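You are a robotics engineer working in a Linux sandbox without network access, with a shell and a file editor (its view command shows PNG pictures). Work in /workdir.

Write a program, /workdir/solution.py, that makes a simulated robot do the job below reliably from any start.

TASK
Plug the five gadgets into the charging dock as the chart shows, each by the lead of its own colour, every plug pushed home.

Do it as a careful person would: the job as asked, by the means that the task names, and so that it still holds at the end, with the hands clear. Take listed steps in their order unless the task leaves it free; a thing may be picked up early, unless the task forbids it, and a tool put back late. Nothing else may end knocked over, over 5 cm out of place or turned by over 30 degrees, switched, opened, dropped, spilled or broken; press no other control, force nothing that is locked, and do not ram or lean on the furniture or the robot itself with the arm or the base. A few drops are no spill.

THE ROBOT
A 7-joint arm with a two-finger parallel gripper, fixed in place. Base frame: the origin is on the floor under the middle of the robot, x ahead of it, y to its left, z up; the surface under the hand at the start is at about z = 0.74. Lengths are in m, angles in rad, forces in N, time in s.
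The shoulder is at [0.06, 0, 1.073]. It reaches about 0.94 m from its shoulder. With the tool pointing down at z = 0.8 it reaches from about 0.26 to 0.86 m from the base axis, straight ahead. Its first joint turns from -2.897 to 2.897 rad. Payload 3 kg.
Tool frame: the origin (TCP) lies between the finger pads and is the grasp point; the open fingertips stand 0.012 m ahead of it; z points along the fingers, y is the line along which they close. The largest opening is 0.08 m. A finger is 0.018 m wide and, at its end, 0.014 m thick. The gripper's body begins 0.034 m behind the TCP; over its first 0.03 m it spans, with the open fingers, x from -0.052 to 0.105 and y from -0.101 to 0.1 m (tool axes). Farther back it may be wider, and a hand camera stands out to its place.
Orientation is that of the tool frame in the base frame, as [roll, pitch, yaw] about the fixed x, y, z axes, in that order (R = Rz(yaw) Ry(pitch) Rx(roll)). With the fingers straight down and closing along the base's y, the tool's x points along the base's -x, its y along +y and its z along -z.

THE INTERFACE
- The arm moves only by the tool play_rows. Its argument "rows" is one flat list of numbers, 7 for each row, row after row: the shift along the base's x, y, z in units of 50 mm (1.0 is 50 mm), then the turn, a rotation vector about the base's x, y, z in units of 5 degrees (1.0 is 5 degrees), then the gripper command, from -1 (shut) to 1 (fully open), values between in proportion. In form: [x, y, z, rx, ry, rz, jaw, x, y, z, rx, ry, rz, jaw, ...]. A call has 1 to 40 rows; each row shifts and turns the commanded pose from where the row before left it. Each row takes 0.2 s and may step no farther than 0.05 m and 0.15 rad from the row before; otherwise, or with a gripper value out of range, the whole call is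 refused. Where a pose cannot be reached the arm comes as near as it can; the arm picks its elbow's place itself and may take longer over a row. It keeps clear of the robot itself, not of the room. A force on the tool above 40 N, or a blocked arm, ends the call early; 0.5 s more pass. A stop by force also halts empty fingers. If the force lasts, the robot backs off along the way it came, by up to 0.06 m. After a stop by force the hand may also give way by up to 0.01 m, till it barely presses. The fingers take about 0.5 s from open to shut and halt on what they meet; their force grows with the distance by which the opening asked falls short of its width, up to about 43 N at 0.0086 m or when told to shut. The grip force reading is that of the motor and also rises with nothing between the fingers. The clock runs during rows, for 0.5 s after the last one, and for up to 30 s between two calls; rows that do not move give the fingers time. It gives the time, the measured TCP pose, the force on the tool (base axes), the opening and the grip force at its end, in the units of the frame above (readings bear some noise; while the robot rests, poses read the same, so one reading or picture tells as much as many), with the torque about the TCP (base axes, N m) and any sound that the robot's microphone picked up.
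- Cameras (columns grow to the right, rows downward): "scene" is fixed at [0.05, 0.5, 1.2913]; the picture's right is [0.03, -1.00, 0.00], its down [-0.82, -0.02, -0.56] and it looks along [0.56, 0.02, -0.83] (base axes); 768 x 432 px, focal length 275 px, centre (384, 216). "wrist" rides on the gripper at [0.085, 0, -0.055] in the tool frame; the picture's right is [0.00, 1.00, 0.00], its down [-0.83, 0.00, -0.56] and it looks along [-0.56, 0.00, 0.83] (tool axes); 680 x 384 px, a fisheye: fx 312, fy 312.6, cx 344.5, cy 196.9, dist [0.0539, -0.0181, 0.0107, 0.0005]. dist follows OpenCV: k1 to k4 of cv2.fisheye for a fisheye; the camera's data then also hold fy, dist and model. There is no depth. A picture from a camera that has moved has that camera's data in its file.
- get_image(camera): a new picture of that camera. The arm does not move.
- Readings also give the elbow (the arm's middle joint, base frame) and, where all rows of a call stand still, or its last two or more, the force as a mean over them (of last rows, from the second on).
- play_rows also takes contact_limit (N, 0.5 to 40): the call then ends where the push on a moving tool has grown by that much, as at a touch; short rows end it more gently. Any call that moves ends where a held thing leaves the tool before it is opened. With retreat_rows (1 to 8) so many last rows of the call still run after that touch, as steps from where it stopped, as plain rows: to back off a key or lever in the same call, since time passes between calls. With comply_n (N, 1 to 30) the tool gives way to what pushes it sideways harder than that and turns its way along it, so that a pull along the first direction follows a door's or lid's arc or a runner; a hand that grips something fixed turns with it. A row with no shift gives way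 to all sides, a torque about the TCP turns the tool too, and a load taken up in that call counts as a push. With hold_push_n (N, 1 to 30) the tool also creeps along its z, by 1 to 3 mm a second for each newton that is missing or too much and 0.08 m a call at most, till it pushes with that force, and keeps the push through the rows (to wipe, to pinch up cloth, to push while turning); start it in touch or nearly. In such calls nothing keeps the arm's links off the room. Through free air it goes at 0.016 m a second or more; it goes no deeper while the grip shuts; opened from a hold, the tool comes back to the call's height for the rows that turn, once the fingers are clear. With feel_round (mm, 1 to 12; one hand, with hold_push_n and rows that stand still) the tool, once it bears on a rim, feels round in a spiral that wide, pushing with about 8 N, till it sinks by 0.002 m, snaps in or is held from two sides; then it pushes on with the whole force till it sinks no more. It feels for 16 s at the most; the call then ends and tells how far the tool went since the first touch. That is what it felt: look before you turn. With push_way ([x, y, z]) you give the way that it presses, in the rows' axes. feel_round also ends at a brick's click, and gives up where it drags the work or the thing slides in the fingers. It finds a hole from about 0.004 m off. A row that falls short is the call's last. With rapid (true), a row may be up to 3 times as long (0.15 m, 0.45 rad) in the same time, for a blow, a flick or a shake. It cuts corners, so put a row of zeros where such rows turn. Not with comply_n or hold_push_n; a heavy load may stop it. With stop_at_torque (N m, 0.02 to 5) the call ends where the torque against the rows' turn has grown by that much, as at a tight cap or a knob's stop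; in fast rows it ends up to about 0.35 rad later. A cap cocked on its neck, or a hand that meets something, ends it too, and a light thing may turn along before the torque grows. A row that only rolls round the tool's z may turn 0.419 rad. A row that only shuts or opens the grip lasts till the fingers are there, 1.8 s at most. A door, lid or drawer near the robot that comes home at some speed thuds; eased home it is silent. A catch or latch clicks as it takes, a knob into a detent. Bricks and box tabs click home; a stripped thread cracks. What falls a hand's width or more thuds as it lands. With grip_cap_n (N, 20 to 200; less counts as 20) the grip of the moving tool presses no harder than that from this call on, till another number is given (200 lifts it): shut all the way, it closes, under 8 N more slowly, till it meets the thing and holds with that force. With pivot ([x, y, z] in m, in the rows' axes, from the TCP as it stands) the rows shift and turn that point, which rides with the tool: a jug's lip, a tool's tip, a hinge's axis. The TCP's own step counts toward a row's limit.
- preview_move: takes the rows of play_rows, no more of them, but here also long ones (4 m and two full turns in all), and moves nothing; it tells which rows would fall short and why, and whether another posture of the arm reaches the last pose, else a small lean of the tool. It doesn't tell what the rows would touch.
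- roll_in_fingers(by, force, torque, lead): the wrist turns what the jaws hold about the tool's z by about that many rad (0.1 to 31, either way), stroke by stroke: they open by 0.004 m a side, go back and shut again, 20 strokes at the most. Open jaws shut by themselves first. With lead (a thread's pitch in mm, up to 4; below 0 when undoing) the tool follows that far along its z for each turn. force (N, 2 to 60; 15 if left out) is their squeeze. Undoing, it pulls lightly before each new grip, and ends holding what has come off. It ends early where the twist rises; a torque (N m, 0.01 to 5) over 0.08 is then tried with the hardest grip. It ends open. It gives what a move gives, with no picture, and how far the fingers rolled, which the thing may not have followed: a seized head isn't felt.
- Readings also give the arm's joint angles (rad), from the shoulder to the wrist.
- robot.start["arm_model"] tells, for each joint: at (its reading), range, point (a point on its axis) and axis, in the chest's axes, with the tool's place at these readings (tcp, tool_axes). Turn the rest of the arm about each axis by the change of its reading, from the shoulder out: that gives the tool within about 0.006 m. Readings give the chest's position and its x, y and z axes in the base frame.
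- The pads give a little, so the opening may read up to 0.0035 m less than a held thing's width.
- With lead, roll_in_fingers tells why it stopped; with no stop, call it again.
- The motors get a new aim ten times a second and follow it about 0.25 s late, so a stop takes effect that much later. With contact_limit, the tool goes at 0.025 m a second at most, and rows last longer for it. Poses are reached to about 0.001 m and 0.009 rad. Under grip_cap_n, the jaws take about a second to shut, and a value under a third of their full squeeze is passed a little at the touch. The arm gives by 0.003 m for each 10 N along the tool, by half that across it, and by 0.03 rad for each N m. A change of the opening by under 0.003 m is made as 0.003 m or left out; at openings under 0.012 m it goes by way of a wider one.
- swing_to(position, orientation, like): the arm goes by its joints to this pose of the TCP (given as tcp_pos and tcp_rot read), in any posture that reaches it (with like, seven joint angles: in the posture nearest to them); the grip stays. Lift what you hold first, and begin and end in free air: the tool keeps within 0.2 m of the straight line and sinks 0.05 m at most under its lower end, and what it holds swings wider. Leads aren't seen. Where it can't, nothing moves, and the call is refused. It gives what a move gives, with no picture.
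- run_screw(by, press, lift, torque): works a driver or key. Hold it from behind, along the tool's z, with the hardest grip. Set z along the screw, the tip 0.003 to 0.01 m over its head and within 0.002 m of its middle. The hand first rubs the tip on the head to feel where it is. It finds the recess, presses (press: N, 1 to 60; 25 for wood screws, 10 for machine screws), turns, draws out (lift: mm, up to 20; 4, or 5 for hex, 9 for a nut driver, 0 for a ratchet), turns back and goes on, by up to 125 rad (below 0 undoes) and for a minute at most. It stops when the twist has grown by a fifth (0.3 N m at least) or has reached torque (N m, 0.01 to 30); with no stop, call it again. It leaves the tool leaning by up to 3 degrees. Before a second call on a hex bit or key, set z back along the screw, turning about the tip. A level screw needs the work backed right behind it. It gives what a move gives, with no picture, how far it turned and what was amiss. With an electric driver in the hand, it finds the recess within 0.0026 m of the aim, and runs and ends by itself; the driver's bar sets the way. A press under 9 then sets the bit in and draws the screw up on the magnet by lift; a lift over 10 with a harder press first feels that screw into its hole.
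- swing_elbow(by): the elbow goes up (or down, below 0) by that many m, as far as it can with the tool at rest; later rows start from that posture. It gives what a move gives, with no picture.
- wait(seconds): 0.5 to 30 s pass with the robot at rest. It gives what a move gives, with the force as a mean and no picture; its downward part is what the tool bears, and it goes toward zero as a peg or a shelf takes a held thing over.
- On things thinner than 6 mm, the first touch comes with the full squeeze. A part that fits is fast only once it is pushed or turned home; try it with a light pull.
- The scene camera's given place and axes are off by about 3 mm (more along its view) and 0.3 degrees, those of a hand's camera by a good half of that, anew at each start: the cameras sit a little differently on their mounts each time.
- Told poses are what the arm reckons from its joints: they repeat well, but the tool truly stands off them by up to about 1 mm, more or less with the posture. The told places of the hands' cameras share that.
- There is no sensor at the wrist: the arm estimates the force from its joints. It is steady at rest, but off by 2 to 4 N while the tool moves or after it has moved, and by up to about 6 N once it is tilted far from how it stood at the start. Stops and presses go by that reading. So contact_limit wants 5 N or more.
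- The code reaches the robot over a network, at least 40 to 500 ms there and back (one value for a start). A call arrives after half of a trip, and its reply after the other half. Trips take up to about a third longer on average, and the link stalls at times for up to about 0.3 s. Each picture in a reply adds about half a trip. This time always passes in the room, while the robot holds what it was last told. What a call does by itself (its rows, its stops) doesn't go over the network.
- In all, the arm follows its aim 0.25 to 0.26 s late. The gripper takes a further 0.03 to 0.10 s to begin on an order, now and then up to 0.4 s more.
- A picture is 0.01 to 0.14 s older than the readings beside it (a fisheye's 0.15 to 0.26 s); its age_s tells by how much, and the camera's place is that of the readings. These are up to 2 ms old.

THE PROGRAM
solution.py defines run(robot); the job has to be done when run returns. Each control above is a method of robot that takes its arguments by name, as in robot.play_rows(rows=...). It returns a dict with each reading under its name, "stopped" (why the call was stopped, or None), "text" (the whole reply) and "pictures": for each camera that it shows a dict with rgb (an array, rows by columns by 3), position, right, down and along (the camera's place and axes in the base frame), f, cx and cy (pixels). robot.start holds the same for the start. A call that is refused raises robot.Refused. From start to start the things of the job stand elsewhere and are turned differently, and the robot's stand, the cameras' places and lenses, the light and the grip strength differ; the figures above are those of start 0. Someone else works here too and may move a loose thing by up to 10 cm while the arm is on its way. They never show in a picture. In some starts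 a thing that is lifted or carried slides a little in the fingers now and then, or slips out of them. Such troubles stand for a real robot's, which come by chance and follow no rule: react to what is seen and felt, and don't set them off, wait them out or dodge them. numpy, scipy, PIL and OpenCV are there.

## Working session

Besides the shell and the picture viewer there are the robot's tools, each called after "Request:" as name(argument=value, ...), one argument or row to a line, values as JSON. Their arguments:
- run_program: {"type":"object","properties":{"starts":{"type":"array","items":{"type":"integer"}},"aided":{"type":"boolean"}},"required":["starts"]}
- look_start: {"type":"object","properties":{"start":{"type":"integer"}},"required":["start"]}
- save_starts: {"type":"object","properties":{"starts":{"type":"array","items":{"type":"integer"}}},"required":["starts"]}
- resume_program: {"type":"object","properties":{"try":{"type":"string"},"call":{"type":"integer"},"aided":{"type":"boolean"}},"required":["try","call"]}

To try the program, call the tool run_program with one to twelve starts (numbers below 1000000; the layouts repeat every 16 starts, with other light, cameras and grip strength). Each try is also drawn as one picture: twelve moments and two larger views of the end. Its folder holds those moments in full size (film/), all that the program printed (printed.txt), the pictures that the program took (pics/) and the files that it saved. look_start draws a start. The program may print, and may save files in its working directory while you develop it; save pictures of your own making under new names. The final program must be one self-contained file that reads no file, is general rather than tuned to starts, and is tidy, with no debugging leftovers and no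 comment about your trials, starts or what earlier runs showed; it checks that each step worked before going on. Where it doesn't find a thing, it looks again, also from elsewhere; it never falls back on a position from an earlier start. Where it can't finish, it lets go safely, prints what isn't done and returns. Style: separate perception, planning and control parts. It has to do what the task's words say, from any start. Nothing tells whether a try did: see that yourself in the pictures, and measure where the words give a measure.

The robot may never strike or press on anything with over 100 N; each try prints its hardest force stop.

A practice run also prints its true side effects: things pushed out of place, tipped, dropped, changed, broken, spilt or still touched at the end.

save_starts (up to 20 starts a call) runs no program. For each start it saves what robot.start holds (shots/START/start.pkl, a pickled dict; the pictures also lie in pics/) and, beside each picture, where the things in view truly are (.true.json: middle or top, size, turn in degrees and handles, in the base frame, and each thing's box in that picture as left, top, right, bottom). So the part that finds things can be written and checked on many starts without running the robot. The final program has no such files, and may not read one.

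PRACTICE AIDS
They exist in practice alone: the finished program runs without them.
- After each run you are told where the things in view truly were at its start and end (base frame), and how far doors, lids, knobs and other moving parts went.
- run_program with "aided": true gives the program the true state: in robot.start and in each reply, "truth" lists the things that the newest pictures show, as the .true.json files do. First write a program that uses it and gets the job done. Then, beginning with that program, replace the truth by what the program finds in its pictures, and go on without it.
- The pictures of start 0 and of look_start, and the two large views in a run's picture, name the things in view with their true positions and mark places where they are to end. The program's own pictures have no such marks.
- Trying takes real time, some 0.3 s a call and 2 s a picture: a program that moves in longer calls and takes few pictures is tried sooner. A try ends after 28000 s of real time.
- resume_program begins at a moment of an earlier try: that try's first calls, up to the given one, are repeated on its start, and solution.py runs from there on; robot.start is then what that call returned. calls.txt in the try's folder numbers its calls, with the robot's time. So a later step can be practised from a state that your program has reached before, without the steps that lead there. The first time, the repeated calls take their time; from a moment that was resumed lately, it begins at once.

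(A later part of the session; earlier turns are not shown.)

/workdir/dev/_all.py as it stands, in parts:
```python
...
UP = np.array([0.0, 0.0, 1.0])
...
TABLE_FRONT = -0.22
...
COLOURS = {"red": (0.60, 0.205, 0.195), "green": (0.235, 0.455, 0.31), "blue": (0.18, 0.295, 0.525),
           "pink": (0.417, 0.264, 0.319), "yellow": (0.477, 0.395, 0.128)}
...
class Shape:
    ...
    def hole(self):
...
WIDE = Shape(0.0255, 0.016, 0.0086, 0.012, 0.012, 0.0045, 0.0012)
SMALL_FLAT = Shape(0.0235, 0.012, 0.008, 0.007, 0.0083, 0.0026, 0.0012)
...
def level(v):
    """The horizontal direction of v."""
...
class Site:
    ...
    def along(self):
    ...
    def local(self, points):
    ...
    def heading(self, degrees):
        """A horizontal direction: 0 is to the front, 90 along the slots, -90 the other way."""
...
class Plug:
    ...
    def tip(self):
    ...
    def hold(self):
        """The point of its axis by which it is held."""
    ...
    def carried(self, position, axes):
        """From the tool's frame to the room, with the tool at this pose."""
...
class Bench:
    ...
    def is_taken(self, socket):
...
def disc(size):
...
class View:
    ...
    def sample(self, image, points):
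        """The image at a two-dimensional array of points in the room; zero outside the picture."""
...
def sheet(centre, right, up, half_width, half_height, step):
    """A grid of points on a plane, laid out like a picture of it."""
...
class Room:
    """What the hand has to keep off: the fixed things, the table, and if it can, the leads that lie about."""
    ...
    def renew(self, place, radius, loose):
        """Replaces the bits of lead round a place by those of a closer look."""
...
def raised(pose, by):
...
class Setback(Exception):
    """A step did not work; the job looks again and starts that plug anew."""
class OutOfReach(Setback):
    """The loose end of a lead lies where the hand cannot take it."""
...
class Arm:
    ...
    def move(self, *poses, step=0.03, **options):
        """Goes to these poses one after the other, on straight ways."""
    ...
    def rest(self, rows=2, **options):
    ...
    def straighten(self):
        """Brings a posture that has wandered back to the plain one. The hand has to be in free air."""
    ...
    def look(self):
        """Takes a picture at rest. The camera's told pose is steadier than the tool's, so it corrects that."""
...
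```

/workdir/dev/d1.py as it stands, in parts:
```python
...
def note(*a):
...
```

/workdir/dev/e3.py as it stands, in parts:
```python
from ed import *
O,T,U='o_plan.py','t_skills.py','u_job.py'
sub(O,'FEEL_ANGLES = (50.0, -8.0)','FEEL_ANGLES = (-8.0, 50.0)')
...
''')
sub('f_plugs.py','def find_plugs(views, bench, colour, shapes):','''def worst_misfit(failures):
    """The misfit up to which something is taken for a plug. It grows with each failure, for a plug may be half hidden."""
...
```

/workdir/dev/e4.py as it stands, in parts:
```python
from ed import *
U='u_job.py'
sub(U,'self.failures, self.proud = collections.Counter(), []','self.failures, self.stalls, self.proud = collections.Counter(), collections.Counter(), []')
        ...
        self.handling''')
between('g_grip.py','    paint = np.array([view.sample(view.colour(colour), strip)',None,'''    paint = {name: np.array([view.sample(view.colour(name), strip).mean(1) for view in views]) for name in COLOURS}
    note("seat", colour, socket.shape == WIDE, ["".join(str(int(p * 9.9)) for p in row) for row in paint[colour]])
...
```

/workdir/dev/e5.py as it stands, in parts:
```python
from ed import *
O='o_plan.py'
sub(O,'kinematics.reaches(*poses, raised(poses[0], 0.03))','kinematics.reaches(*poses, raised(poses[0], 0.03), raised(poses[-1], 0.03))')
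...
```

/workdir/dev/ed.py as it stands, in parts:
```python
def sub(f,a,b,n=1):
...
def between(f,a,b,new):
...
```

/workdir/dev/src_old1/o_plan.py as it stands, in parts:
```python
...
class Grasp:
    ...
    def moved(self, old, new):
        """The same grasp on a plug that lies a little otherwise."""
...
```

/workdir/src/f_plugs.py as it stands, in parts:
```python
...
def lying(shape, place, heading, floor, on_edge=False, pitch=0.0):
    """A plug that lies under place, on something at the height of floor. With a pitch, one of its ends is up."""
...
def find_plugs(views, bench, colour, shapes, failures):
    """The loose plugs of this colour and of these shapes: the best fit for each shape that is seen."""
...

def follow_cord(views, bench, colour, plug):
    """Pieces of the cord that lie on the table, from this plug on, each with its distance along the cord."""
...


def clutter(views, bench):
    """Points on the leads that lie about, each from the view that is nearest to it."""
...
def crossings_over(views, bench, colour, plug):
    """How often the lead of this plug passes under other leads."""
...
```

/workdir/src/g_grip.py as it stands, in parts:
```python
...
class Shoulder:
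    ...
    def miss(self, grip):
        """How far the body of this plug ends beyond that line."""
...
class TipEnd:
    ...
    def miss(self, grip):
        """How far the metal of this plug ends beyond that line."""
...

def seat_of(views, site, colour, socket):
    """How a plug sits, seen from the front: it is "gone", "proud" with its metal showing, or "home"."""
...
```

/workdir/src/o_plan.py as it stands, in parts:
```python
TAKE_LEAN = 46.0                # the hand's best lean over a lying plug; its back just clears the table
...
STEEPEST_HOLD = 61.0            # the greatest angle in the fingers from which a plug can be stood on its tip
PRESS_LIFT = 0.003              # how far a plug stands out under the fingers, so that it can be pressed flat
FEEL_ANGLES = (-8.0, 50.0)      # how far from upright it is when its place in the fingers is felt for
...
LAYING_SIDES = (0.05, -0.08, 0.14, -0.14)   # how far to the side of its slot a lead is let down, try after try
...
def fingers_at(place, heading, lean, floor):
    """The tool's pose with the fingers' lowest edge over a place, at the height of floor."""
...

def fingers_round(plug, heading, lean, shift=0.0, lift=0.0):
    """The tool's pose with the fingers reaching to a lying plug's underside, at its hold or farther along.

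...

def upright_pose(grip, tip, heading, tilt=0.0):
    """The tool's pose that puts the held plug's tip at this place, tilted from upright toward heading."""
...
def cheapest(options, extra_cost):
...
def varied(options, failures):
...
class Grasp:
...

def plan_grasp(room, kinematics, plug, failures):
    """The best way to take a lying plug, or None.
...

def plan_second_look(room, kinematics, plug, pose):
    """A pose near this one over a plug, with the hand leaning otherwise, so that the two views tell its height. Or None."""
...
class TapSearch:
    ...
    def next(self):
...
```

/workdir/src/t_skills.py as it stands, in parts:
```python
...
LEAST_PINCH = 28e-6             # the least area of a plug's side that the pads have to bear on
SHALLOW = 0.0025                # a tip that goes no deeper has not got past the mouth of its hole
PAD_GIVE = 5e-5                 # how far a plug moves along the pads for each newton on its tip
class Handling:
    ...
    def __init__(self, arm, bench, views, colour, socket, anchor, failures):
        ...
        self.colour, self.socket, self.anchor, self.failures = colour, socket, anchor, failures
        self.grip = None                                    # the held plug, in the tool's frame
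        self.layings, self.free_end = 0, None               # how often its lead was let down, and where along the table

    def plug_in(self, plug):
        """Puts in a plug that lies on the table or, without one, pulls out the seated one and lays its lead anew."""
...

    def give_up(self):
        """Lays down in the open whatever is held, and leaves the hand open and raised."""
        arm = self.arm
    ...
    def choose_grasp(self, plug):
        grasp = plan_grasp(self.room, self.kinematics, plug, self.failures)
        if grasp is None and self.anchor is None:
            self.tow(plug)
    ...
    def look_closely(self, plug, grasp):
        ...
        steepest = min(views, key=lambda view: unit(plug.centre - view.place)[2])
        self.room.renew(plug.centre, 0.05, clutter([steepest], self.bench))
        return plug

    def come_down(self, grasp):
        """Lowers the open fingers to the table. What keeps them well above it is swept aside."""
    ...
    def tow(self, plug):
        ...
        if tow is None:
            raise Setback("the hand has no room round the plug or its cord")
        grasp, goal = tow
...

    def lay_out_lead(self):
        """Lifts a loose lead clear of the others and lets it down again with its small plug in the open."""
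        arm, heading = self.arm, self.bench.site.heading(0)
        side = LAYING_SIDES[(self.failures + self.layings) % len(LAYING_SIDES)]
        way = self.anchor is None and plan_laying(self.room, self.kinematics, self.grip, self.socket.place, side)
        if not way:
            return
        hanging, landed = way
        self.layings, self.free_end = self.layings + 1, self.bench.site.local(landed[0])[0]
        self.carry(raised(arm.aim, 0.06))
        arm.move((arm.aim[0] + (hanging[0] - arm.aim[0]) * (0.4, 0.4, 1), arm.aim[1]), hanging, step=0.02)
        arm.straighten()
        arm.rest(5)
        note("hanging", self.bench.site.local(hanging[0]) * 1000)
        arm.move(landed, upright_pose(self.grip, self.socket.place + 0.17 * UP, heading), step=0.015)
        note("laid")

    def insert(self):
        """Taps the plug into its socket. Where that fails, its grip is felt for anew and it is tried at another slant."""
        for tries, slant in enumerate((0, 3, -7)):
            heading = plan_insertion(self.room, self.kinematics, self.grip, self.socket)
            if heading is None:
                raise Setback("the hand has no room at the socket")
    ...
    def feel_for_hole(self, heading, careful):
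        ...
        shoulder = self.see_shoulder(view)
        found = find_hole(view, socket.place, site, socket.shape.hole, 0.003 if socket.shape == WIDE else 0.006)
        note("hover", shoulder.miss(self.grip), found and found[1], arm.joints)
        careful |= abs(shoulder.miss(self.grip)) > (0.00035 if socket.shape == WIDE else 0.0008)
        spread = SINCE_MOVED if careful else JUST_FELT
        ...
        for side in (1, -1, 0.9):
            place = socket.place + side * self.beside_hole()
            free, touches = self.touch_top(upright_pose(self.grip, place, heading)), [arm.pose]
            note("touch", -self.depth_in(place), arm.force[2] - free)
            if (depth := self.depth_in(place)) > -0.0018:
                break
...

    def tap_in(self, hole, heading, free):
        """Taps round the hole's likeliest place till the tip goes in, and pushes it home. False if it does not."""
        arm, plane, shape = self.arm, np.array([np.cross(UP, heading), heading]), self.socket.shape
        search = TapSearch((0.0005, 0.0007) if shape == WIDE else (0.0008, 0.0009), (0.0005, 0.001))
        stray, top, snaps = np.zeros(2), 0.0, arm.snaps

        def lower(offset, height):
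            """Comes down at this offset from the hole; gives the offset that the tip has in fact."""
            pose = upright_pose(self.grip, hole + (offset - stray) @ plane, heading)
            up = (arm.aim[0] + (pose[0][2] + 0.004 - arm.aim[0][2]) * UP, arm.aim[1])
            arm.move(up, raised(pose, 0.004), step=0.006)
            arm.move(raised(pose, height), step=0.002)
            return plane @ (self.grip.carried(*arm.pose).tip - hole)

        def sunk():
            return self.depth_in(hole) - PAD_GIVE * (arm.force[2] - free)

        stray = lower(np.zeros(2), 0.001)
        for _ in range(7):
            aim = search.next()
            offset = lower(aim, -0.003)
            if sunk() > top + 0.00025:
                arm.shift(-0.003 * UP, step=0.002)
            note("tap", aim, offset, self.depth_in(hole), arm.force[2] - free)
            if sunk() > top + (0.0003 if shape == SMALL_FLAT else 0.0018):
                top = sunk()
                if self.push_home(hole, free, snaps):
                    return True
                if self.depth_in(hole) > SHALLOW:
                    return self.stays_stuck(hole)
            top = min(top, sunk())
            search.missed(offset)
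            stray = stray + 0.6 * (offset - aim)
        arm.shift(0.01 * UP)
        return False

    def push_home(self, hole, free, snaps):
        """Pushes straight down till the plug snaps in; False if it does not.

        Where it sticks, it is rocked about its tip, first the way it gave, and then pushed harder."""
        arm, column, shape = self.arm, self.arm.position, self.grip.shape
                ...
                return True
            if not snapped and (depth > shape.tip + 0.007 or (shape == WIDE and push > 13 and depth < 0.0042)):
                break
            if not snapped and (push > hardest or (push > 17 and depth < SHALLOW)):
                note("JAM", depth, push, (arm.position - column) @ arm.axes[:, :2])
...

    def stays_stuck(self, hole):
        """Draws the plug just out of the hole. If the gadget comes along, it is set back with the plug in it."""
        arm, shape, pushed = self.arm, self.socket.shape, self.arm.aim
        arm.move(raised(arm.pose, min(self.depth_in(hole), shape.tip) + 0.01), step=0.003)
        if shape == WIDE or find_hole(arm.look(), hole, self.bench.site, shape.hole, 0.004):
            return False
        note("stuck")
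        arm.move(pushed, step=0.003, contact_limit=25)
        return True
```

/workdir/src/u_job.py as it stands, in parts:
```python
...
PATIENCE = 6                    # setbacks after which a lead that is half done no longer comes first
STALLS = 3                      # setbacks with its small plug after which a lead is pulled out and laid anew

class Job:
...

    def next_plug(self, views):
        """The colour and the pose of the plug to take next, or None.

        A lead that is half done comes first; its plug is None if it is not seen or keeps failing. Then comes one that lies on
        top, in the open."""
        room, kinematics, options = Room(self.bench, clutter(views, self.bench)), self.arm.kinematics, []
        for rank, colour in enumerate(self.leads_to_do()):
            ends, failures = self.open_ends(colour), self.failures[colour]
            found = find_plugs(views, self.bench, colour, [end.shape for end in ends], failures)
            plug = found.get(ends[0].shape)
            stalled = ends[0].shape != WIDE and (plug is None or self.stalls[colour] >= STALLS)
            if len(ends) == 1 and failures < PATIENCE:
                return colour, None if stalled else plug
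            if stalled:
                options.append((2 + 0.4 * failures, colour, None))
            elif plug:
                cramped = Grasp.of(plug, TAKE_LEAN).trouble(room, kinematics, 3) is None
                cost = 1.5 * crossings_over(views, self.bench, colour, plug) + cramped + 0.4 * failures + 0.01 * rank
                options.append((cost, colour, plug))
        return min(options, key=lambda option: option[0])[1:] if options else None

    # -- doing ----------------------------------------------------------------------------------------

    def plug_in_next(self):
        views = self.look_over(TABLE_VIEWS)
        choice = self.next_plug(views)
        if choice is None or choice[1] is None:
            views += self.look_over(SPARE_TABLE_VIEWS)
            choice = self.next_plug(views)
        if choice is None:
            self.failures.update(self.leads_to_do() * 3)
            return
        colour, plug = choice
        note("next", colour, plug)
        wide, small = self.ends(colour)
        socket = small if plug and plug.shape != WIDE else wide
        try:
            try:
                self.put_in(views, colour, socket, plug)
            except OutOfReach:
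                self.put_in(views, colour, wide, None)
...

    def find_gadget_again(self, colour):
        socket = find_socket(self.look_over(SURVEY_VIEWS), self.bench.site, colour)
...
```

```bash
cd /workdir/dev; cat ed.py; cat > e70.py <<'E'
from ed import *
# --- perception
sub('f_plugs.py','''def follow_cord(''','''def is_hemmed_in(view, colour, plug):
    """Tells whether another lead runs so close by a lying plug that the fingers would shut on both."""
    way, step = level(plug.axis), 0.0005
    between_fingers = sheet(plug.hold, way, np.cross(UP, way), 0.009, plug.across / 2 + 0.007, step)
    others = sum(view.sample(view.colour(other), between_fingers) > 0.5 for other in COLOURS if other != colour)
    return others.sum() * step ** 2 > 8e-6


def follow_cord(''')
sub('g_grip.py','''def seat_of(''','''def came_along(before, after, colour):
    """Tells whether what bears this colour is in the same place in two views, though the hand has moved."""
    first, second = (cv2.morphologyEx((view.colour(colour) > 0.5).astype(np.uint8), cv2.MORPH_OPEN, disc(5))
                     for view in (before, after))
    return (first & second).sum() > 0.7 * (first | second).sum()


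def seat_of(''')
# --- planning
sub('o_plan.py','''PRESS_LIFT = 0.003 ''','''CORD_TOP = 0.004                # fingers that stay this far over the table shut on no cord
PRESS_LIFT = 0.003 ''')
between('o_plan.py','def fingers_round(','def upright_pose(','''def finger_floor(plug, shift, lift):
    """The height to which the fingers reach beside a lying plug: this much over its underside, so far from its hold.

    A plug on edge is taken by its upper part only, or it would be hard to turn between the pads."""
    underside = max(plug.bottom, (plug.hold + shift * plug.axis)[2] - plug.height / 2)
    lift = min(lift + 0.0045, 0.004) if plug.on_edge else lift
    return max(plug.bottom, underside + lift) + 0.0003


def fingers_round(plug, heading, lean, shift=0.0, lift=0.0):
    """The tool's pose with the fingers round a lying plug, at its hold or farther along."""
    return fingers_at(plug.hold + shift * plug.axis, heading, lean, finger_floor(plug, shift, lift))


''')
between('o_plan.py','def plan_grasp(','def plan_second_look(','''def plan_grasp(room, kinematics, plug, failures, hemmed_in):
    """The best way to take a lying plug, or None.

    Best is a hand that leans far. Taken too steeply, the plug has to be pressed flat afterwards; taken from its tip's
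    side, it can only be laid elsewhere. Where another lead hems it in, the fingers stay above that one."""
    if room.site.local(plug.centre)[1] < TABLE_FRONT:
        return None
    options, lifts = [], (PRESS_LIFT, CORD_TOP) if hemmed_in else (PRESS_LIFT,)
    for lean, twist in itertools.product((TAKE_LEAN, 38, 31, 24, 18, 12, 6, 0), (0, 15, -15, 30, -30)):
        give = np.clip((TAKE_LEAN - lean) / 34, 0, 1)         # a leaning hand presses down a cord that holds its plug up
        laid = lying(plug.shape, plug.centre, plug.axis, plug.bottom, plug.on_edge, max(plug.pitch, give * plug.pitch))
        angle, cost = 90 - lean + np.degrees(laid.pitch), abs(twist) / 10 + 15 * (laid.pitch - plug.pitch) ** 2
        if angle < STEEPEST_HOLD - 1:
            options.append((cost + max(0.0, angle - 45) / 8, laid, lean, twist, -0.0015, 0.0))
        else:
            options += [(cost + 3 + angle / 60 + 300 * shift + (lift - PRESS_LIFT) * 300 * max(1, abs(angle - 85) / 3),
                         laid, lean, twist, lift, shift + 0.009 * (lean == 0))
                        for shift in (0.0015, 0.007) for lift in lifts]
    for lean, twist in itertools.product((0, 20, -20), (0, 20, -20, 40, -40, 180, 160, -160, 140, -140)):
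        cost = 9 + abs(lean) / 20 + min(abs(twist), 180 - abs(twist)) / 12 + (abs(twist) > 90)
        options += [(cost + 100 * shift, plug, lean, twist, lift, shift) for shift in (0.006, 0.012) for lift in lifts]
    if hemmed_in:
        options = [way for way in options if finger_floor(way[1], way[5], way[4]) > room.site.table + CORD_TOP]
    best = cheapest(varied(options, failures), lambda budget, *way: Grasp.of(*way).trouble(room, kinematics, budget))
    return best and Grasp.of(*best)


''')
# --- skills
f='t_skills.py'
sub(f,'''        self.grip = None                                    # the held plug, in the tool's frame
''','''        self.grip = None                                    # the held plug, in the tool's frame
        self.hemmed_in = False                              # whether another lead runs right by it as it lies
        self.clear_way = self.beside_hole()                 # from its hole to a spot where no cord lies
''')
sub(f,'''    def give_up(self):
        """Lays down''','''    def fetch_out(self, plug):
        """Lifts a loose lead by this plug and lays it along the table, so that its other end comes to lie in the open."""
        try:
            self.take(plug)
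            self.let_lead_down()
        finally:
            self.give_up()

    def give_up(self):
        """Lays down''')
sub(f,'''        grasp = plan_grasp(self.room, self.kinematics, plug, self.failures)
''','''        grasp = plan_grasp(self.room, self.kinematics, plug, self.failures, self.hemmed_in)
''')
sub(f,'''        self.room.renew(plug.centre, 0.05, clutter([steepest], self.bench))
''','''        self.room.renew(plug.centre, 0.05, clutter([steepest], self.bench))
        self.hemmed_in = is_hemmed_in(steepest, self.colour, plug)
        note("hemmed" * int(self.hemmed_in))
''')
sub(f,'''            raise Setback("the hand has no room round the plug or its cord")''','''            raise OutOfReach("the hand has no room round the plug or its cord")''')
between(f,'    def lay_out_lead(','    def insert(','''    def lay_out_lead(self):
        """If the lead's other end is loose, lays that in the open, and brings the held plug high over its socket."""
        if self.anchor is None:
            self.let_lead_down(upright_pose(self.grip, self.socket.place + 0.17 * UP, self.bench.site.heading(0)))

    def let_lead_down(self, *onward):
        """Lifts a loose lead clear of the others, lets its other end down on the table's front, and goes on."""
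        arm, side = self.arm, LAYING_SIDES[(self.failures + self.layings) % len(LAYING_SIDES)]
        way = plan_laying(self.room, self.kinematics, self.grip, self.socket.place, side)
        if way is None:
            return
        hanging, landed = way
        self.layings, self.free_end = self.layings + 1, self.bench.site.local(landed[0])[0]
        self.carry(raised(arm.aim, 0.06))
        arm.move((arm.aim[0] + (hanging[0] - arm.aim[0]) * (0.4, 0.4, 1), arm.aim[1]), hanging, step=0.02)
        arm.straighten()
        arm.rest(5)
        note("hanging", self.bench.site.local(hanging[0]) * 1000)
        arm.move(landed, *onward, step=0.015)
        note("laid")

''')
sub(f,'''0.003 if socket.shape == WIDE else 0.006)''','''0.003 if socket.shape == WIDE else 0.004)''')
sub(f,'''        careful |= abs(shoulder''','''        if abs(shoulder.miss(self.grip)) > 0.0035:
            raise Setback("the plug has moved too far in the fingers")
        careful |= abs(shoulder''')
sub(f,'''            place = socket.place + side * self.beside_hole()
''','''            self.clear_way = side * self.beside_hole()
            place = socket.place + self.clear_way
''')
between(f,'    def tap_in(','    def push_home(','''    def tap_in(self, hole, heading, free):
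        """Taps round the hole's likeliest place till the tip goes in, and pushes it home. False if it does not."""
        arm, plane, shape = self.arm, np.array([np.cross(UP, heading), heading]), self.socket.shape
        search = TapSearch((0.0005, 0.0007) if shape == WIDE else (0.0008, 0.0009), (0.0005, 0.001))
        stray, top, hop, snaps = np.zeros(2), 0.0, 0.004, arm.snaps

        def lower(offset, height):
            """Comes down at this offset from the hole; gives the offset that the tip has in fact."""
            pose = upright_pose(self.grip, hole + (offset - stray) @ plane, heading)
            up = (arm.aim[0] + (pose[0][2] + hop - arm.aim[0][2]) * UP, arm.aim[1])
            arm.move(up, raised(pose, hop), step=0.006)
            arm.move(raised(pose, height), step=0.002)
            return plane @ (self.grip.carried(*arm.pose).tip - hole)

        def sunk():
            return self.depth_in(hole) - PAD_GIVE * (arm.force[2] - free)

        stray = lower(np.zeros(2), 0.001)
        for _ in range(7):
            aim = search.next()
            offset = lower(aim, -0.003)
            if sunk() > top + 0.00025:
                arm.shift(-0.003 * UP, step=0.002)
            note("tap", aim, offset, self.depth_in(hole), arm.force[2] - free)
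            if sunk() < -ON_A_CORD:
                self.sweep(hole, heading)
                stray, hop = np.zeros(2), 0.0015            # so low that the cord cannot slip back under the tip
                continue
            if sunk() > top + (0.0003 if shape == SMALL_FLAT else 0.0018):
                top = sunk()
                if self.push_home(hole, free, snaps):
                    return True
                if self.depth_in(hole) > SHALLOW:
                    return self.stays_stuck(hole)
            top = min(top, sunk())
            search.missed(offset)
            stray = stray + 0.6 * (offset - aim)
        arm.shift(0.01 * UP)
        return False

    def sweep(self, hole, heading):
        """Pushes a cord off the hole with the plug's tip."""
        start, end = (upright_pose(self.grip, hole + share * self.clear_way + 0.001 * UP, heading) for share in (1, -0.9))
        self.arm.move(raised(self.arm.aim, 0.01), raised(start, 0.006), step=0.006)
        self.arm.move(start, step=0.002)
        self.arm.move(end, step=0.003, contact_limit=8)
        note("swept", self.depth_in(hole), self.arm.force)

''')
sub(f,'''            if not snapped and (depth > shape.tip + 0.007 or (shape == WIDE and push > 13 and depth < 0.0042)):
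                break
''','''            tipping = depth > 1.35 * shape.tip or np.linalg.norm((arm.position - column)[:2]) > 0.0023
            if not snapped and (tipping or (shape == WIDE and push > 13 and depth < 0.0042)):
                break
''')
between(f,'    def stays_stuck(','        note("stuck")','''    def stays_stuck(self, hole):
        """Draws the plug just out of the hole. If the gadget comes along, it is set back with the plug in it."""
        arm, shape, pushed = self.arm, self.socket.shape, self.arm.aim
        before = shape != WIDE and arm.look()
        arm.move(raised(arm.pose, min(self.depth_in(hole), shape.tip) + 0.01), step=0.003)
        if not before or not came_along(before, arm.look(), self.colour):
            return False
''')
sub(f,'''(depth := self.depth_in(place)) > -0.0018:''','''(depth := self.depth_in(place)) > -ON_A_CORD:''')
sub(f,'''SHALLOW = 0.0025 ''','''ON_A_CORD = 0.0018              # a tip that stops this far over a top has come down on a cord
SHALLOW = 0.0025 ''')
# --- job
f='u_job.py'
sub(f,'''STALLS = 3                      # setbacks with its small plug after which a lead is pulled out and laid anew''','''STALLS = 3                      # setbacks with one plug after which its lead is laid anew from the other end''')
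between(f,'    def next_plug(','    def find_gadget_again(','''    def next_plug(self, views):
        """The colour and the pose of the plug to take next; the pose is None if it is not seen or keeps failing.

        A lead that is half done comes first. Then comes one that lies on top, in the open."""
        room, kinematics, options = Room(self.bench, clutter(views, self.bench)), self.arm.kinematics, []
        for rank, colour in enumerate(self.leads_to_do()):
            plug = self.loose_plugs(views, colour).get(self.open_ends(colour)[0].shape)
            plug, cost = plug if self.stalls[colour] < STALLS else None, 0.4 * self.failures[colour] + 0.01 * rank
            if len(self.open_ends(colour)) == 1 and self.failures[colour] < PATIENCE:
                return colour, plug
            if plug is None:
                cost += 2
            else:
                cramped = Grasp.of(plug, TAKE_LEAN).trouble(room, kinematics, 3) is None
                cost += 1.5 * crossings_over(views, self.bench, colour, plug) + cramped
            options.append((cost, colour, plug))
        return min(options, key=lambda option: option[0])[1:]

    def loose_plugs(self, views, colour):
        return find_plugs(views, self.bench, colour, [end.shape for end in self.open_ends(colour)], self.failures[colour])

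    # -- doing ----------------------------------------------------------------------------------------

    def plug_in_next(self):
        views = self.look_over(TABLE_VIEWS)
        colour, plug = self.next_plug(views)
        if plug is None:
            views += self.look_over(SPARE_TABLE_VIEWS)
            colour, plug = self.next_plug(views)
        note("next", colour, plug)
        try:
            if plug is None or not self.put_in(views, colour, plug):
                self.lay_anew(views, colour)
            self.stalls[colour] = 0
        except Setback as setback:
            note("SETBACK2", setback)
            self.failures[colour] += 1
            self.stalls[colour] += 1
            if isinstance(setback, Missed) and not self.bench.is_taken(self.bench.sockets[colour]):
                self.find_gadget_again(colour)

    def handling(self, views, colour, socket):
        other = next(end for end in self.ends(colour) if end.shape != socket.shape)
        anchor = other.place if self.bench.is_taken(other) else None
        return Handling(self.arm, self.bench, views, colour, socket, anchor, self.failures[colour])

    def put_in(self, views, colour, plug):
        """Puts in this plug. False if it lies where the hand cannot take it."""
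        socket = self.open_ends(colour)[0]
        try:
            self.handling(views, colour, socket).plug_in(plug)
        except OutOfReach:
            return False
        self.bench.seated.append(socket)
        return True

    def lay_anew(self, views, colour):
        """Gets the plug that is to go in next into the open, by lifting its lead at the other end."""
        wide, small = self.ends(colour)
        self.failures[colour] += 1
        self.stalls[colour] = 0
        if self.bench.is_taken(wide):
            self.handling(views, colour, wide).plug_in(None)
            self.bench.seated.append(wide)
        elif plug := self.loose_plugs(views, colour).get(small.shape):
            self.handling(views, colour, small).fetch_out(plug)

''')
E
python3 e70.py && python3 -c "import lib" && grep -n "plan_grasp" ../src/*.py *.py | cut -c1-150
```

```text
def sub(f,a,b,n=1):
    f='/workdir/src/'+f; s=open(f).read(); assert s.count(a)>=1,(f,a); open(f,'w').write(s.replace(a,b) if n==0 else s.replace(a,b,n))
def between(f,a,b,new):
    f='/workdir/src/'+f; s=open(f).read(); i=s.index(a); j=s.index(b,i+1) if b else len(s); open(f,'w').write(s[:i]+new+s[j:])
../src/o_plan.py:110:def plan_grasp(room, kinematics, plug, failures, hemmed_in):
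../src/t_skills.py:205:        grasp = plan_grasp(self.room, self.kinematics, plug, self.failures, self.hemmed_in)
_all.py:1168:def plan_grasp(room, kinematics, plug, failures, hemmed_in):
_all.py:1742:        grasp = plan_grasp(self.room, self.kinematics, plug, self.failures, self.hemmed_in)
e18.py:11:between('o_plan.py','def plan_grasp','def plan_second_look','''def plan_grasp(room, kinematics, plug, failures):
e21.py:3:between('o_plan.py','def plan_grasp(','def plan_second_look(','''def plan_grasp(room, kinematics, plug, failures):
e70.py:38:between('o_plan.py','def plan_grasp(','def plan_second_look(','''def plan_grasp(room, kinematics, plug, failures, hemmed_in):
e70.py:84:sub(f,'''        grasp = plan_grasp(self.room, self.kinematics, plug, self.failures)
e70.py:85:''','''        grasp = plan_grasp(self.room, self.kinematics, plug, self.failures, self.hemmed_in)
t12.py:9:    t=time.time(); gr=plan_grasp(room,kin,pl); print(c,site.local(pl.centre),gr and gr.final,len(cord),time.time()-t)
t28.py:9:    pl=lying(SMALL_FLAT,s.at(-0.0,n,0),s.heading(10),s.table,False,np.radians(p)); gr=plan_grasp(room,k,pl,0); grip=pl.seen_from(*gr.pose)
t38.py:9:    pl=lying(SMALL_FLAT,s.at(d,-0.115,0),s.heading(10),s.table,False,np.radians(-16)); gr=plan_grasp(room,k,pl,0); grip=gr.plug.seen_from(*gr
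t41.py:20:    pl=lying(SMALL_FLAT,s.at(d,n,0),s.heading(h),s.table,False,np.radians(p)); gr=plan_grasp(room,k,pl,0); g=gr.plug.seen_from(*gr.pose)
t42.py:9:    pl=lying(SMALL_FLAT,s.at(d,n,0),s.heading(h),s.table,False,np.radians(p)); gr=plan_grasp(room,k,pl,0); g=gr.plug.seen_from(*gr.pose)
t52.py:13:    pl=lying(sh,s.at(d,n,0),s.heading(h),s.table,False,np.radians(p)); gr=plan_grasp(room,k,pl,0); g=gr.plug.seen_from(*gr.pose)
```

```bash
cd /workdir/dev; cat > e71.py <<'E'
from ed import *
f='o_plan.py'
sub(f,'''    options, lifts = [], (PRESS_LIFT, CORD_TOP) if hemmed_in else (PRESS_LIFT,)
''','''    options, high = [], CORD_TOP if hemmed_in else PRESS_LIFT
''')
between(f,'''            options += [(cost + 3 + angle / 60''','''    if hemmed_in:''','''            lift = high if lean < 10 else PRESS_LIFT
            options += [(cost + 3 + angle / 60 + 300 * shift, laid, lean, twist, lift, shift + 0.009 * (lean == 0))
                        for shift in (0.0015, 0.007)]
    for lean, twist in itertools.product((0, 20, -20), (0, 20, -20, 40, -40, 180, 160, -160, 140, -140)):
        cost = 9 + abs(lean) / 20 + min(abs(twist), 180 - abs(twist)) / 12 + (abs(twist) > 90)
        options += [(cost + 100 * shift, plug, lean, twist, high, shift) for shift in (0.006, 0.012)]
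''')
sub('t_skills.py','''        note("hemmed" * int(self.hemmed_in))''','''        note("hemmed", self.hemmed_in)''')
E
python3 e71.py; cat ov.py; cat build.py; ls ../runs/052_start73/state*.pkl ../runs/052_start68/state*.pkl | xargs -n1 basename | tr '\n' ' '; python3 build.py 1 '/workdir/runs/052_start73/state79.pkl'
```

```text
"""ov.py RUN... : a line per attempt"""
import sys,re,glob
for run in sys.argv[1:]:
  for d in sorted(glob.glob(f'/workdir/runs/{run}*')):
    print('==',d.split('/')[-1]); cur=''
    for l in open(d+'/log.txt'):
        m=re.match(r'\[(\d+) t(\d+) p(\d+)\] +(\S+) ?(.*)',l)
        if not m: continue
        c,t,p,k,r=m.groups(); r=re.sub(r'\[ +','[',re.sub(r' +',' ',r)); r0=re.sub(r'(\d)\.\d*',r'\1',r)
        if k=='next':
            print(cur) if cur else 0; cur=f'{c}p{p} '+re.sub(r' m0$| p-?0','',re.sub(r' -?\d+ ?\]',']',r0))
        elif k=='over': cur+=' >'+' '.join(re.findall(r'^(\w+) .*? (p-?\d+)',r0)[0])
        elif k=='shut': cur+=' |%s %s'%(re.findall(r'a=(-?\d+)',r)[0],re.findall(r'([\d.]+)mm',r)[-1])
        elif k=='pressed': cur+=' P'
        elif k=='along': cur+='(%s)'%r.split('mm')[0]
        elif k=='prop': cur+=' %s%s'%('D' if ' 33.6]' in r or ' 34' in r.split(']')[0][-6:] else 'T',r.split(']')[1].split()[0])
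        elif k=='leaning': cur+='L'
        elif k=='down' and (x:=re.match(r'([\d.]+)mm',r)) and float(x[1])>1.2: cur+=' dn'+x[1]
        elif k=='pivoted': cur+=' ~'+re.findall(r'a=(-?\d+)',r)[0]
        elif k=='hover': taps=0; cur+=' H'
        elif k=='tap': cur+='.'
        elif k=='home': cur+=' HOME'+('' if 'True' in r else '(nosnap)')
        elif k=='SETBACK': cur+=f' !{c} '+r.replace('the ','')[:34]
        elif k=='STOP': cur+=' STOP'
        elif k in('JAM','THUD','SHORT','tow','pulled','laid','again','regrip','stuck'): cur+=' '+k
        elif k=='seat': pass
    print(cur)
"""build.py            -> clean solution;  build.py N [state.pkl] -> with dev harness"""
import glob,sys,base64,re
src=''.join(open(f).read() for f in sorted(glob.glob('/workdir/src/[a-y]_*.py')))
if len(sys.argv)>1:
    extra=open('/workdir/dev/d1.py').read()+'NPLUGS=%s\n'%sys.argv[1]
    extra+='STATE=%r\n'%(base64.b64encode(open(glob.glob(sys.argv[2])[0],'rb').read()) if len(sys.argv)>2 else None)
    src=src.rstrip()+'\n\n\n'+extra
else:
    src=re.sub(r'(?m)^ *note\(.*\n','',src).rstrip()+'\n'
compile(src,'solution.py','exec')
open('/workdir/solution.py','w').write(src)
state131.pkl state187.pkl state20.pkl state241.pkl state332.pkl state364.pkl state387.pkl state455.pkl state466.pkl state477.pkl state487.pkl state497.pkl state550.pkl state602.pkl state662.pkl state674.pkl state684.pkl state694.pkl state704.pkl state714.pkl state724.pkl state734.pkl state744.pkl state754.pkl state764.pkl state77.pkl state774.pkl state796.pkl state1042.pkl state1069.pkl state1107.pkl state1139.pkl state1200.pkl state1222.pkl state1245.pkl state1270.pkl state1294.pkl state1339.pkl state1372.pkl state1448.pkl state20.pkl state206.pkl state265.pkl state322.pkl state396.pkl state453.pkl state521.pkl state578.pkl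 state652.pkl state695.pkl state762.pkl state79.pkl state808.pkl 
```

Request:
resume_program(
  try="052_start73",
  call=79,
)

```text
start 73: the program ran to its end; ended at 259 s after 64 calls; force stops 0; side effects: none; picture: runs/053_start73/film.png
truly, at the start (base frame, m): red lead middle [0.299, 0.721, 0.742]; wide red plug middle [0.373, 0.631, 0.744], turned 132.0 degrees; small red plug middle [0.399, 0.663, 0.745], turned -44.0 degrees; green lead middle [0.54, 0.349, 0.743]; wide green plug middle [0.432, 0.376, 0.744], turned -58.0 degrees; small green plug middle [0.444, 0.416, 0.744], turned 165.0 degrees; blue lead middle [0.14, 0.629, 0.742]; wide blue plug middle [0.236, 0.565, 0.744], turned 46.0 degrees; small blue plug middle [0.251, 0.604, 0.744], turned -9.0 degrees; pink lead middle [0.325, 0.606, 0.742]; wide pink plug middle [0.362, 0.497, 0.744], turned 47.0 degrees; small pink plug middle [0.398, 0.518, 0.744], turned -62.0 degrees; yellow lead middle [0.631, 0.288, 0.742]; wide yellow plug middle [0.534, 0.35, 0.744], turned 107.0 degrees; small yellow plug middle [0.563, 0.38, 0.744], turned 131.0 degrees; pocket speaker middle [0.509, 0.648, 0.79], turned -45.0 degrees
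truly, at the end (base frame, m): red lead middle [0.299, 0.721, 0.742]; wide red plug middle [0.373, 0.631, 0.744], turned 132.0 degrees; small red plug middle [0.399, 0.663, 0.745], turned -44.0 degrees; green lead middle [0.504, 0.669, 0.829]; wide green plug middle [0.46, 0.585, 0.785], turned 45.0 degrees; small green plug middle [0.509, 0.648, 0.846], turned 46.0 degrees; blue lead middle [0.14, 0.629, 0.742]; wide blue plug middle [0.236, 0.565, 0.744], turned 46.0 degrees; small blue plug middle [0.251, 0.604, 0.744], turned -9.0 degrees; pink lead middle [0.325, 0.606, 0.742]; wide pink plug middle [0.362, 0.497, 0.744], turned 47.0 degrees; small pink plug middle [0.398, 0.518, 0.744], turned -62.0 degrees; yellow lead middle [0.631, 0.288, 0.742]; wide yellow plug middle [0.534, 0.35, 0.744], turned 98.0 degrees; small yellow plug middle [0.563, 0.38, 0.744], turned 136.0 degrees; pocket speaker middle [0.509, 0.648, 0.79], turned -45.0 degrees
Stopped: dev limit
Not done: the wide red plug is not in its socket.
Not done: the small red plug is not in its socket.
Not done: the wide blue plug is not in its socket.
Not done: the small blue plug is not in its socket.
Not done: the wide pink plug is not in its socket.
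Not done: the small pink plug is not in its socket.
Not done: the wide yellow plug is not in its socket.
Not done: the small yellow plug is not in its socket.
seated 2 attempts 2
```

```bash
cd /workdir/dev; sed -i "s/'regrip','stuck')/'regrip','stuck','swept','topple')/; s/elif k=='seat': pass/elif k=='hemmed' and 'True' in r: cur+=' HEM'/" ov.py; ./sl 053_start73 110 160 150; python3 build.py 2 '/workdir/runs/052_start68/state241.pkl'
```

```text
[110 p6] stroked 8.08 [1.5 -0.8 11.1]
[119 p7] expected s a=26.0 yaw=-0.1 hold[-9.7 -0.2 5.4] tip[2.4 -0.3 30.3]
[119 p7] pivoted s a=30.2 yaw=-0.1 hold[-11. -0.4 4.1] tip[2.9 -0.5 28.1] 11.5mm [0.2 -0.1 0.3 0.8]
[122 p8] hover -0.2mm 0.66 [1. 0.7 -0.1 1.6 -0.2 0.3 0.4]
[124 p8] touch 3.6mm 2.00
[126 p8] touch 0.0mm 1.90
[126 p8] grip s a=30.4 yaw=-0.1 hold[-10.8 -0.4 4.2] tip[3.2 -0.5 28.1] hole [-0.1 0.7 0.1]
[130 p8] tap [-0. -0.] [-0.5 -0.4] -0.0mm 5.80
[132 p8] tap [0.2 0.4] [-0.1 0.2] -0.1mm 4.10
[135 p8] tap [-0. 1.2] [0.1 1.1] 1.1mm 8.80
[135 p8] push 1.1mm 8.80 False [0. 0. 0.] [-1.4 -2.4 9.9]
[136 p8] push 1.1mm 14.00 False [0. 0. -0.1] [-2.6 -4.5 15.1]
[137 p8] push 2.9mm 17.30 False [0.4 0.4 -1.9] [-2.1 -3. 18.4]
[138 p8] push 6.7mm 16.20 True [0.8 0.2 -5.7] [-1.8 -1.9 17.3]
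[139 p8] push 6.6mm 22.30 True [0.8 0.3 -5.7] [-3.5 -4.9 23.4]
[139 p8] home 6.6mm 22.30 True
[142 p8] after
```

Request:
resume_program(
  try="052_start68",
  call=241,
)

```text
start 68: the program ran to its end; ended at 668 s after 96 calls; force stops 0; side effects: none; picture: runs/054_start68/film.png
truly, at the start (base frame, m): red lead middle [0.171, 0.742, 0.742]; wide red plug middle [0.228, 0.641, 0.744], turned 46.0 degrees; small red plug middle [0.26, 0.668, 0.745], turned -59.0 degrees; green lead middle [0.426, 0.286, 0.742]; wide green plug middle [0.317, 0.326, 0.744], turned -45.0 degrees; small green plug middle [0.339, 0.362, 0.744], turned 152.0 degrees; blue lead middle [0.009, 0.631, 0.743]; wide blue plug middle [0.087, 0.544, 0.744], turned -56.0 degrees; small blue plug middle [0.111, 0.579, 0.744], turned 143.0 degrees; pink lead middle [0.13, 0.564, 0.742]; wide pink plug middle [0.22, 0.491, 0.744], turned -25.0 degrees; small pink plug middle [0.239, 0.528, 0.744], turned -28.0 degrees; yellow lead middle [0.505, 0.304, 0.742]; wide yellow plug middle [0.405, 0.362, 0.744], turned 152.0 degrees; small yellow plug middle [0.434, 0.393, 0.744], turned 130.0 degrees; mooncake middle [0.639, 0.165, 0.753], turned -45.0 degrees
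truly, at the end (base frame, m): red lead middle [0.171, 0.742, 0.742]; wide red plug middle [0.228, 0.641, 0.744], turned 46.0 degrees; small red plug middle [0.26, 0.668, 0.745], turned -59.0 degrees; green lead middle [0.391, 0.595, 0.822]; wide green plug middle [0.319, 0.585, 0.785], turned 45.0 degrees; small green plug middle [0.368, 0.648, 0.846], turned 44.0 degrees; blue lead middle [0.376, 0.537, 0.812]; wide blue plug middle [0.367, 0.537, 0.785], turned 45.0 degrees; small blue plug middle [0.263, 0.465, 0.749], turned 112.0 degrees; pink lead middle [0.13, 0.564, 0.742]; wide pink plug middle [0.22, 0.491, 0.744], turned -24.0 degrees; small pink plug middle [0.239, 0.528, 0.744], turned 177.0 degrees; yellow lead middle [0.475, 0.51, 0.835]; wide yellow plug middle [0.391, 0.513, 0.785], turned 45.0 degrees; small yellow plug middle [0.534, 0.482, 0.873], turned 46.0 degrees; music player middle [0.423, 0.593, 0.798], turned -45.0 degrees
Stopped: dev limit
Not done: the wide red plug is not in its socket.
Not done: the small red plug is not in its socket.
Not done: the small blue plug is not in its socket.
Not done: the wide pink plug is not in its socket.
Not done: the small pink plug is not in its socket.
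seated 5 attempts 3
```

```bash
cd /workdir/dev; ./sl 054_start68 240 345 170 | grep -v "push \|stroked"; python3 build.py 2 '/workdir/runs/052_start68/state455.pkl'
```

```text
[251 p3] next blue W [-205.5 -193.5 4.2] hd98 p-1 m0.05
[258 p5] over W [-205.8 -193.2 4.3] hd98 p0 m0.04 45.89 30.8mm
[258 p5] hemmed True
[262 p5] down 0.1mm 5.90 25.3mm
[263 p5] shut W a=84.1 yaw=-0.0 hold[-11.9 0. 11.9] tip[21.7 -0. 15.4] 5.90 15.0mm 24.00
[266 p5] pressed 7.7mm [1.6 -14.8 32.4] 15.3mm
[267 p5] shut W a=50.9 yaw=-0.0 hold[-12.9 0. 12.1] tip[13.3 -0. 33.4] 46.01 15.1mm 23.60
[269 p6] along 2.1mm 4 W a=50.9 yaw=-0.0 hold[-15.7 -0.9 9.8] tip[10.5 -0.9 31.1]
[272 p6] SETBACK the fingers missed the plug
[276 p8] SETBACK2 the fingers missed the plug
[283 p10] next blue W [-228.4 -102.4 4.2] hd116 p-0 m0.06
[290 p12] over W [-227.4 -101.9 7.8] hd113 p14 m0.06 45.77 25.3mm
[290 p12] hemmed False
[293 p12] down 0.4mm 45.72 25.3mm
[294 p12] shut W a=58.1 yaw=0.0 hold[-5.6 -0. 8.2] tip[23. 0. 26.1] 45.72 15.3mm 23.70
[296 p13] along 6.1mm 88 W a=58.1 yaw=0.0 hold[-5.7 -0.9 8.2] tip[23. -0.9 26.1]
[298 p13] prop [0. -21. 33.6] 4 -32 touch 0.3mm
[314 p14] expected W a=26.0 yaw=0.0 hold[-6.6 -0.9 8. ] tip[8.2 -0.9 38.4]
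[314 p14] pivoted W a=27.2 yaw=0.0 hold[-7.4 -0.8 6.2] tip[8. -0.8 36.2] 15.3mm [83.4 109.2 110.8 79.5]
[318 p14] hanging [-60.8 -238.4 416.5]
[319 p14] laid
[322 p15] hover -0.1mm 0.95 [1.3 0.5 -0.3 2.2 -0.6 -0. 0.8]
[324 p15] touch 0.8mm 0.50
[324 p15] grip W a=27.2 yaw=0.0 hold[-7.4 -0.8 6.3] tip[8. -0.8 36.3] hole [0.1 0.2 0.7]
[329 p15] tap [-0. -0.] [-0.3 0.3] 4.6mm 2.20
[333 p15] home 11.5mm 20.50 True
[336 p15] after
```

```bash
cd /workdir; ls; wc -l src/*.py solution.py; ls runs | tail -20
```

```text
dev
pics
runs
shots
solution.py
src
start0
   252 src/a_head.py
   155 src/b_cam.py
    98 src/c_dock.py
    27 src/d_gadgets.py
    29 src/e_chart.py
   179 src/f_plugs.py
   144 src/g_grip.py
    72 src/m_kin.py
   102 src/n_room.py
   376 src/o_plan.py
   103 src/s_arm.py
   557 src/t_skills.py
   222 src/u_job.py
  2384 solution.py
  4700 total
048_start42
048_start45
048_start47
049_start47
050_start48
050_start49
050_start50
050_start55
050_start57
051_start55
052_start64
052_start66
052_start68
052_start69
052_start71
052_start72
052_start73
052_start78
053_start73
054_start68
```

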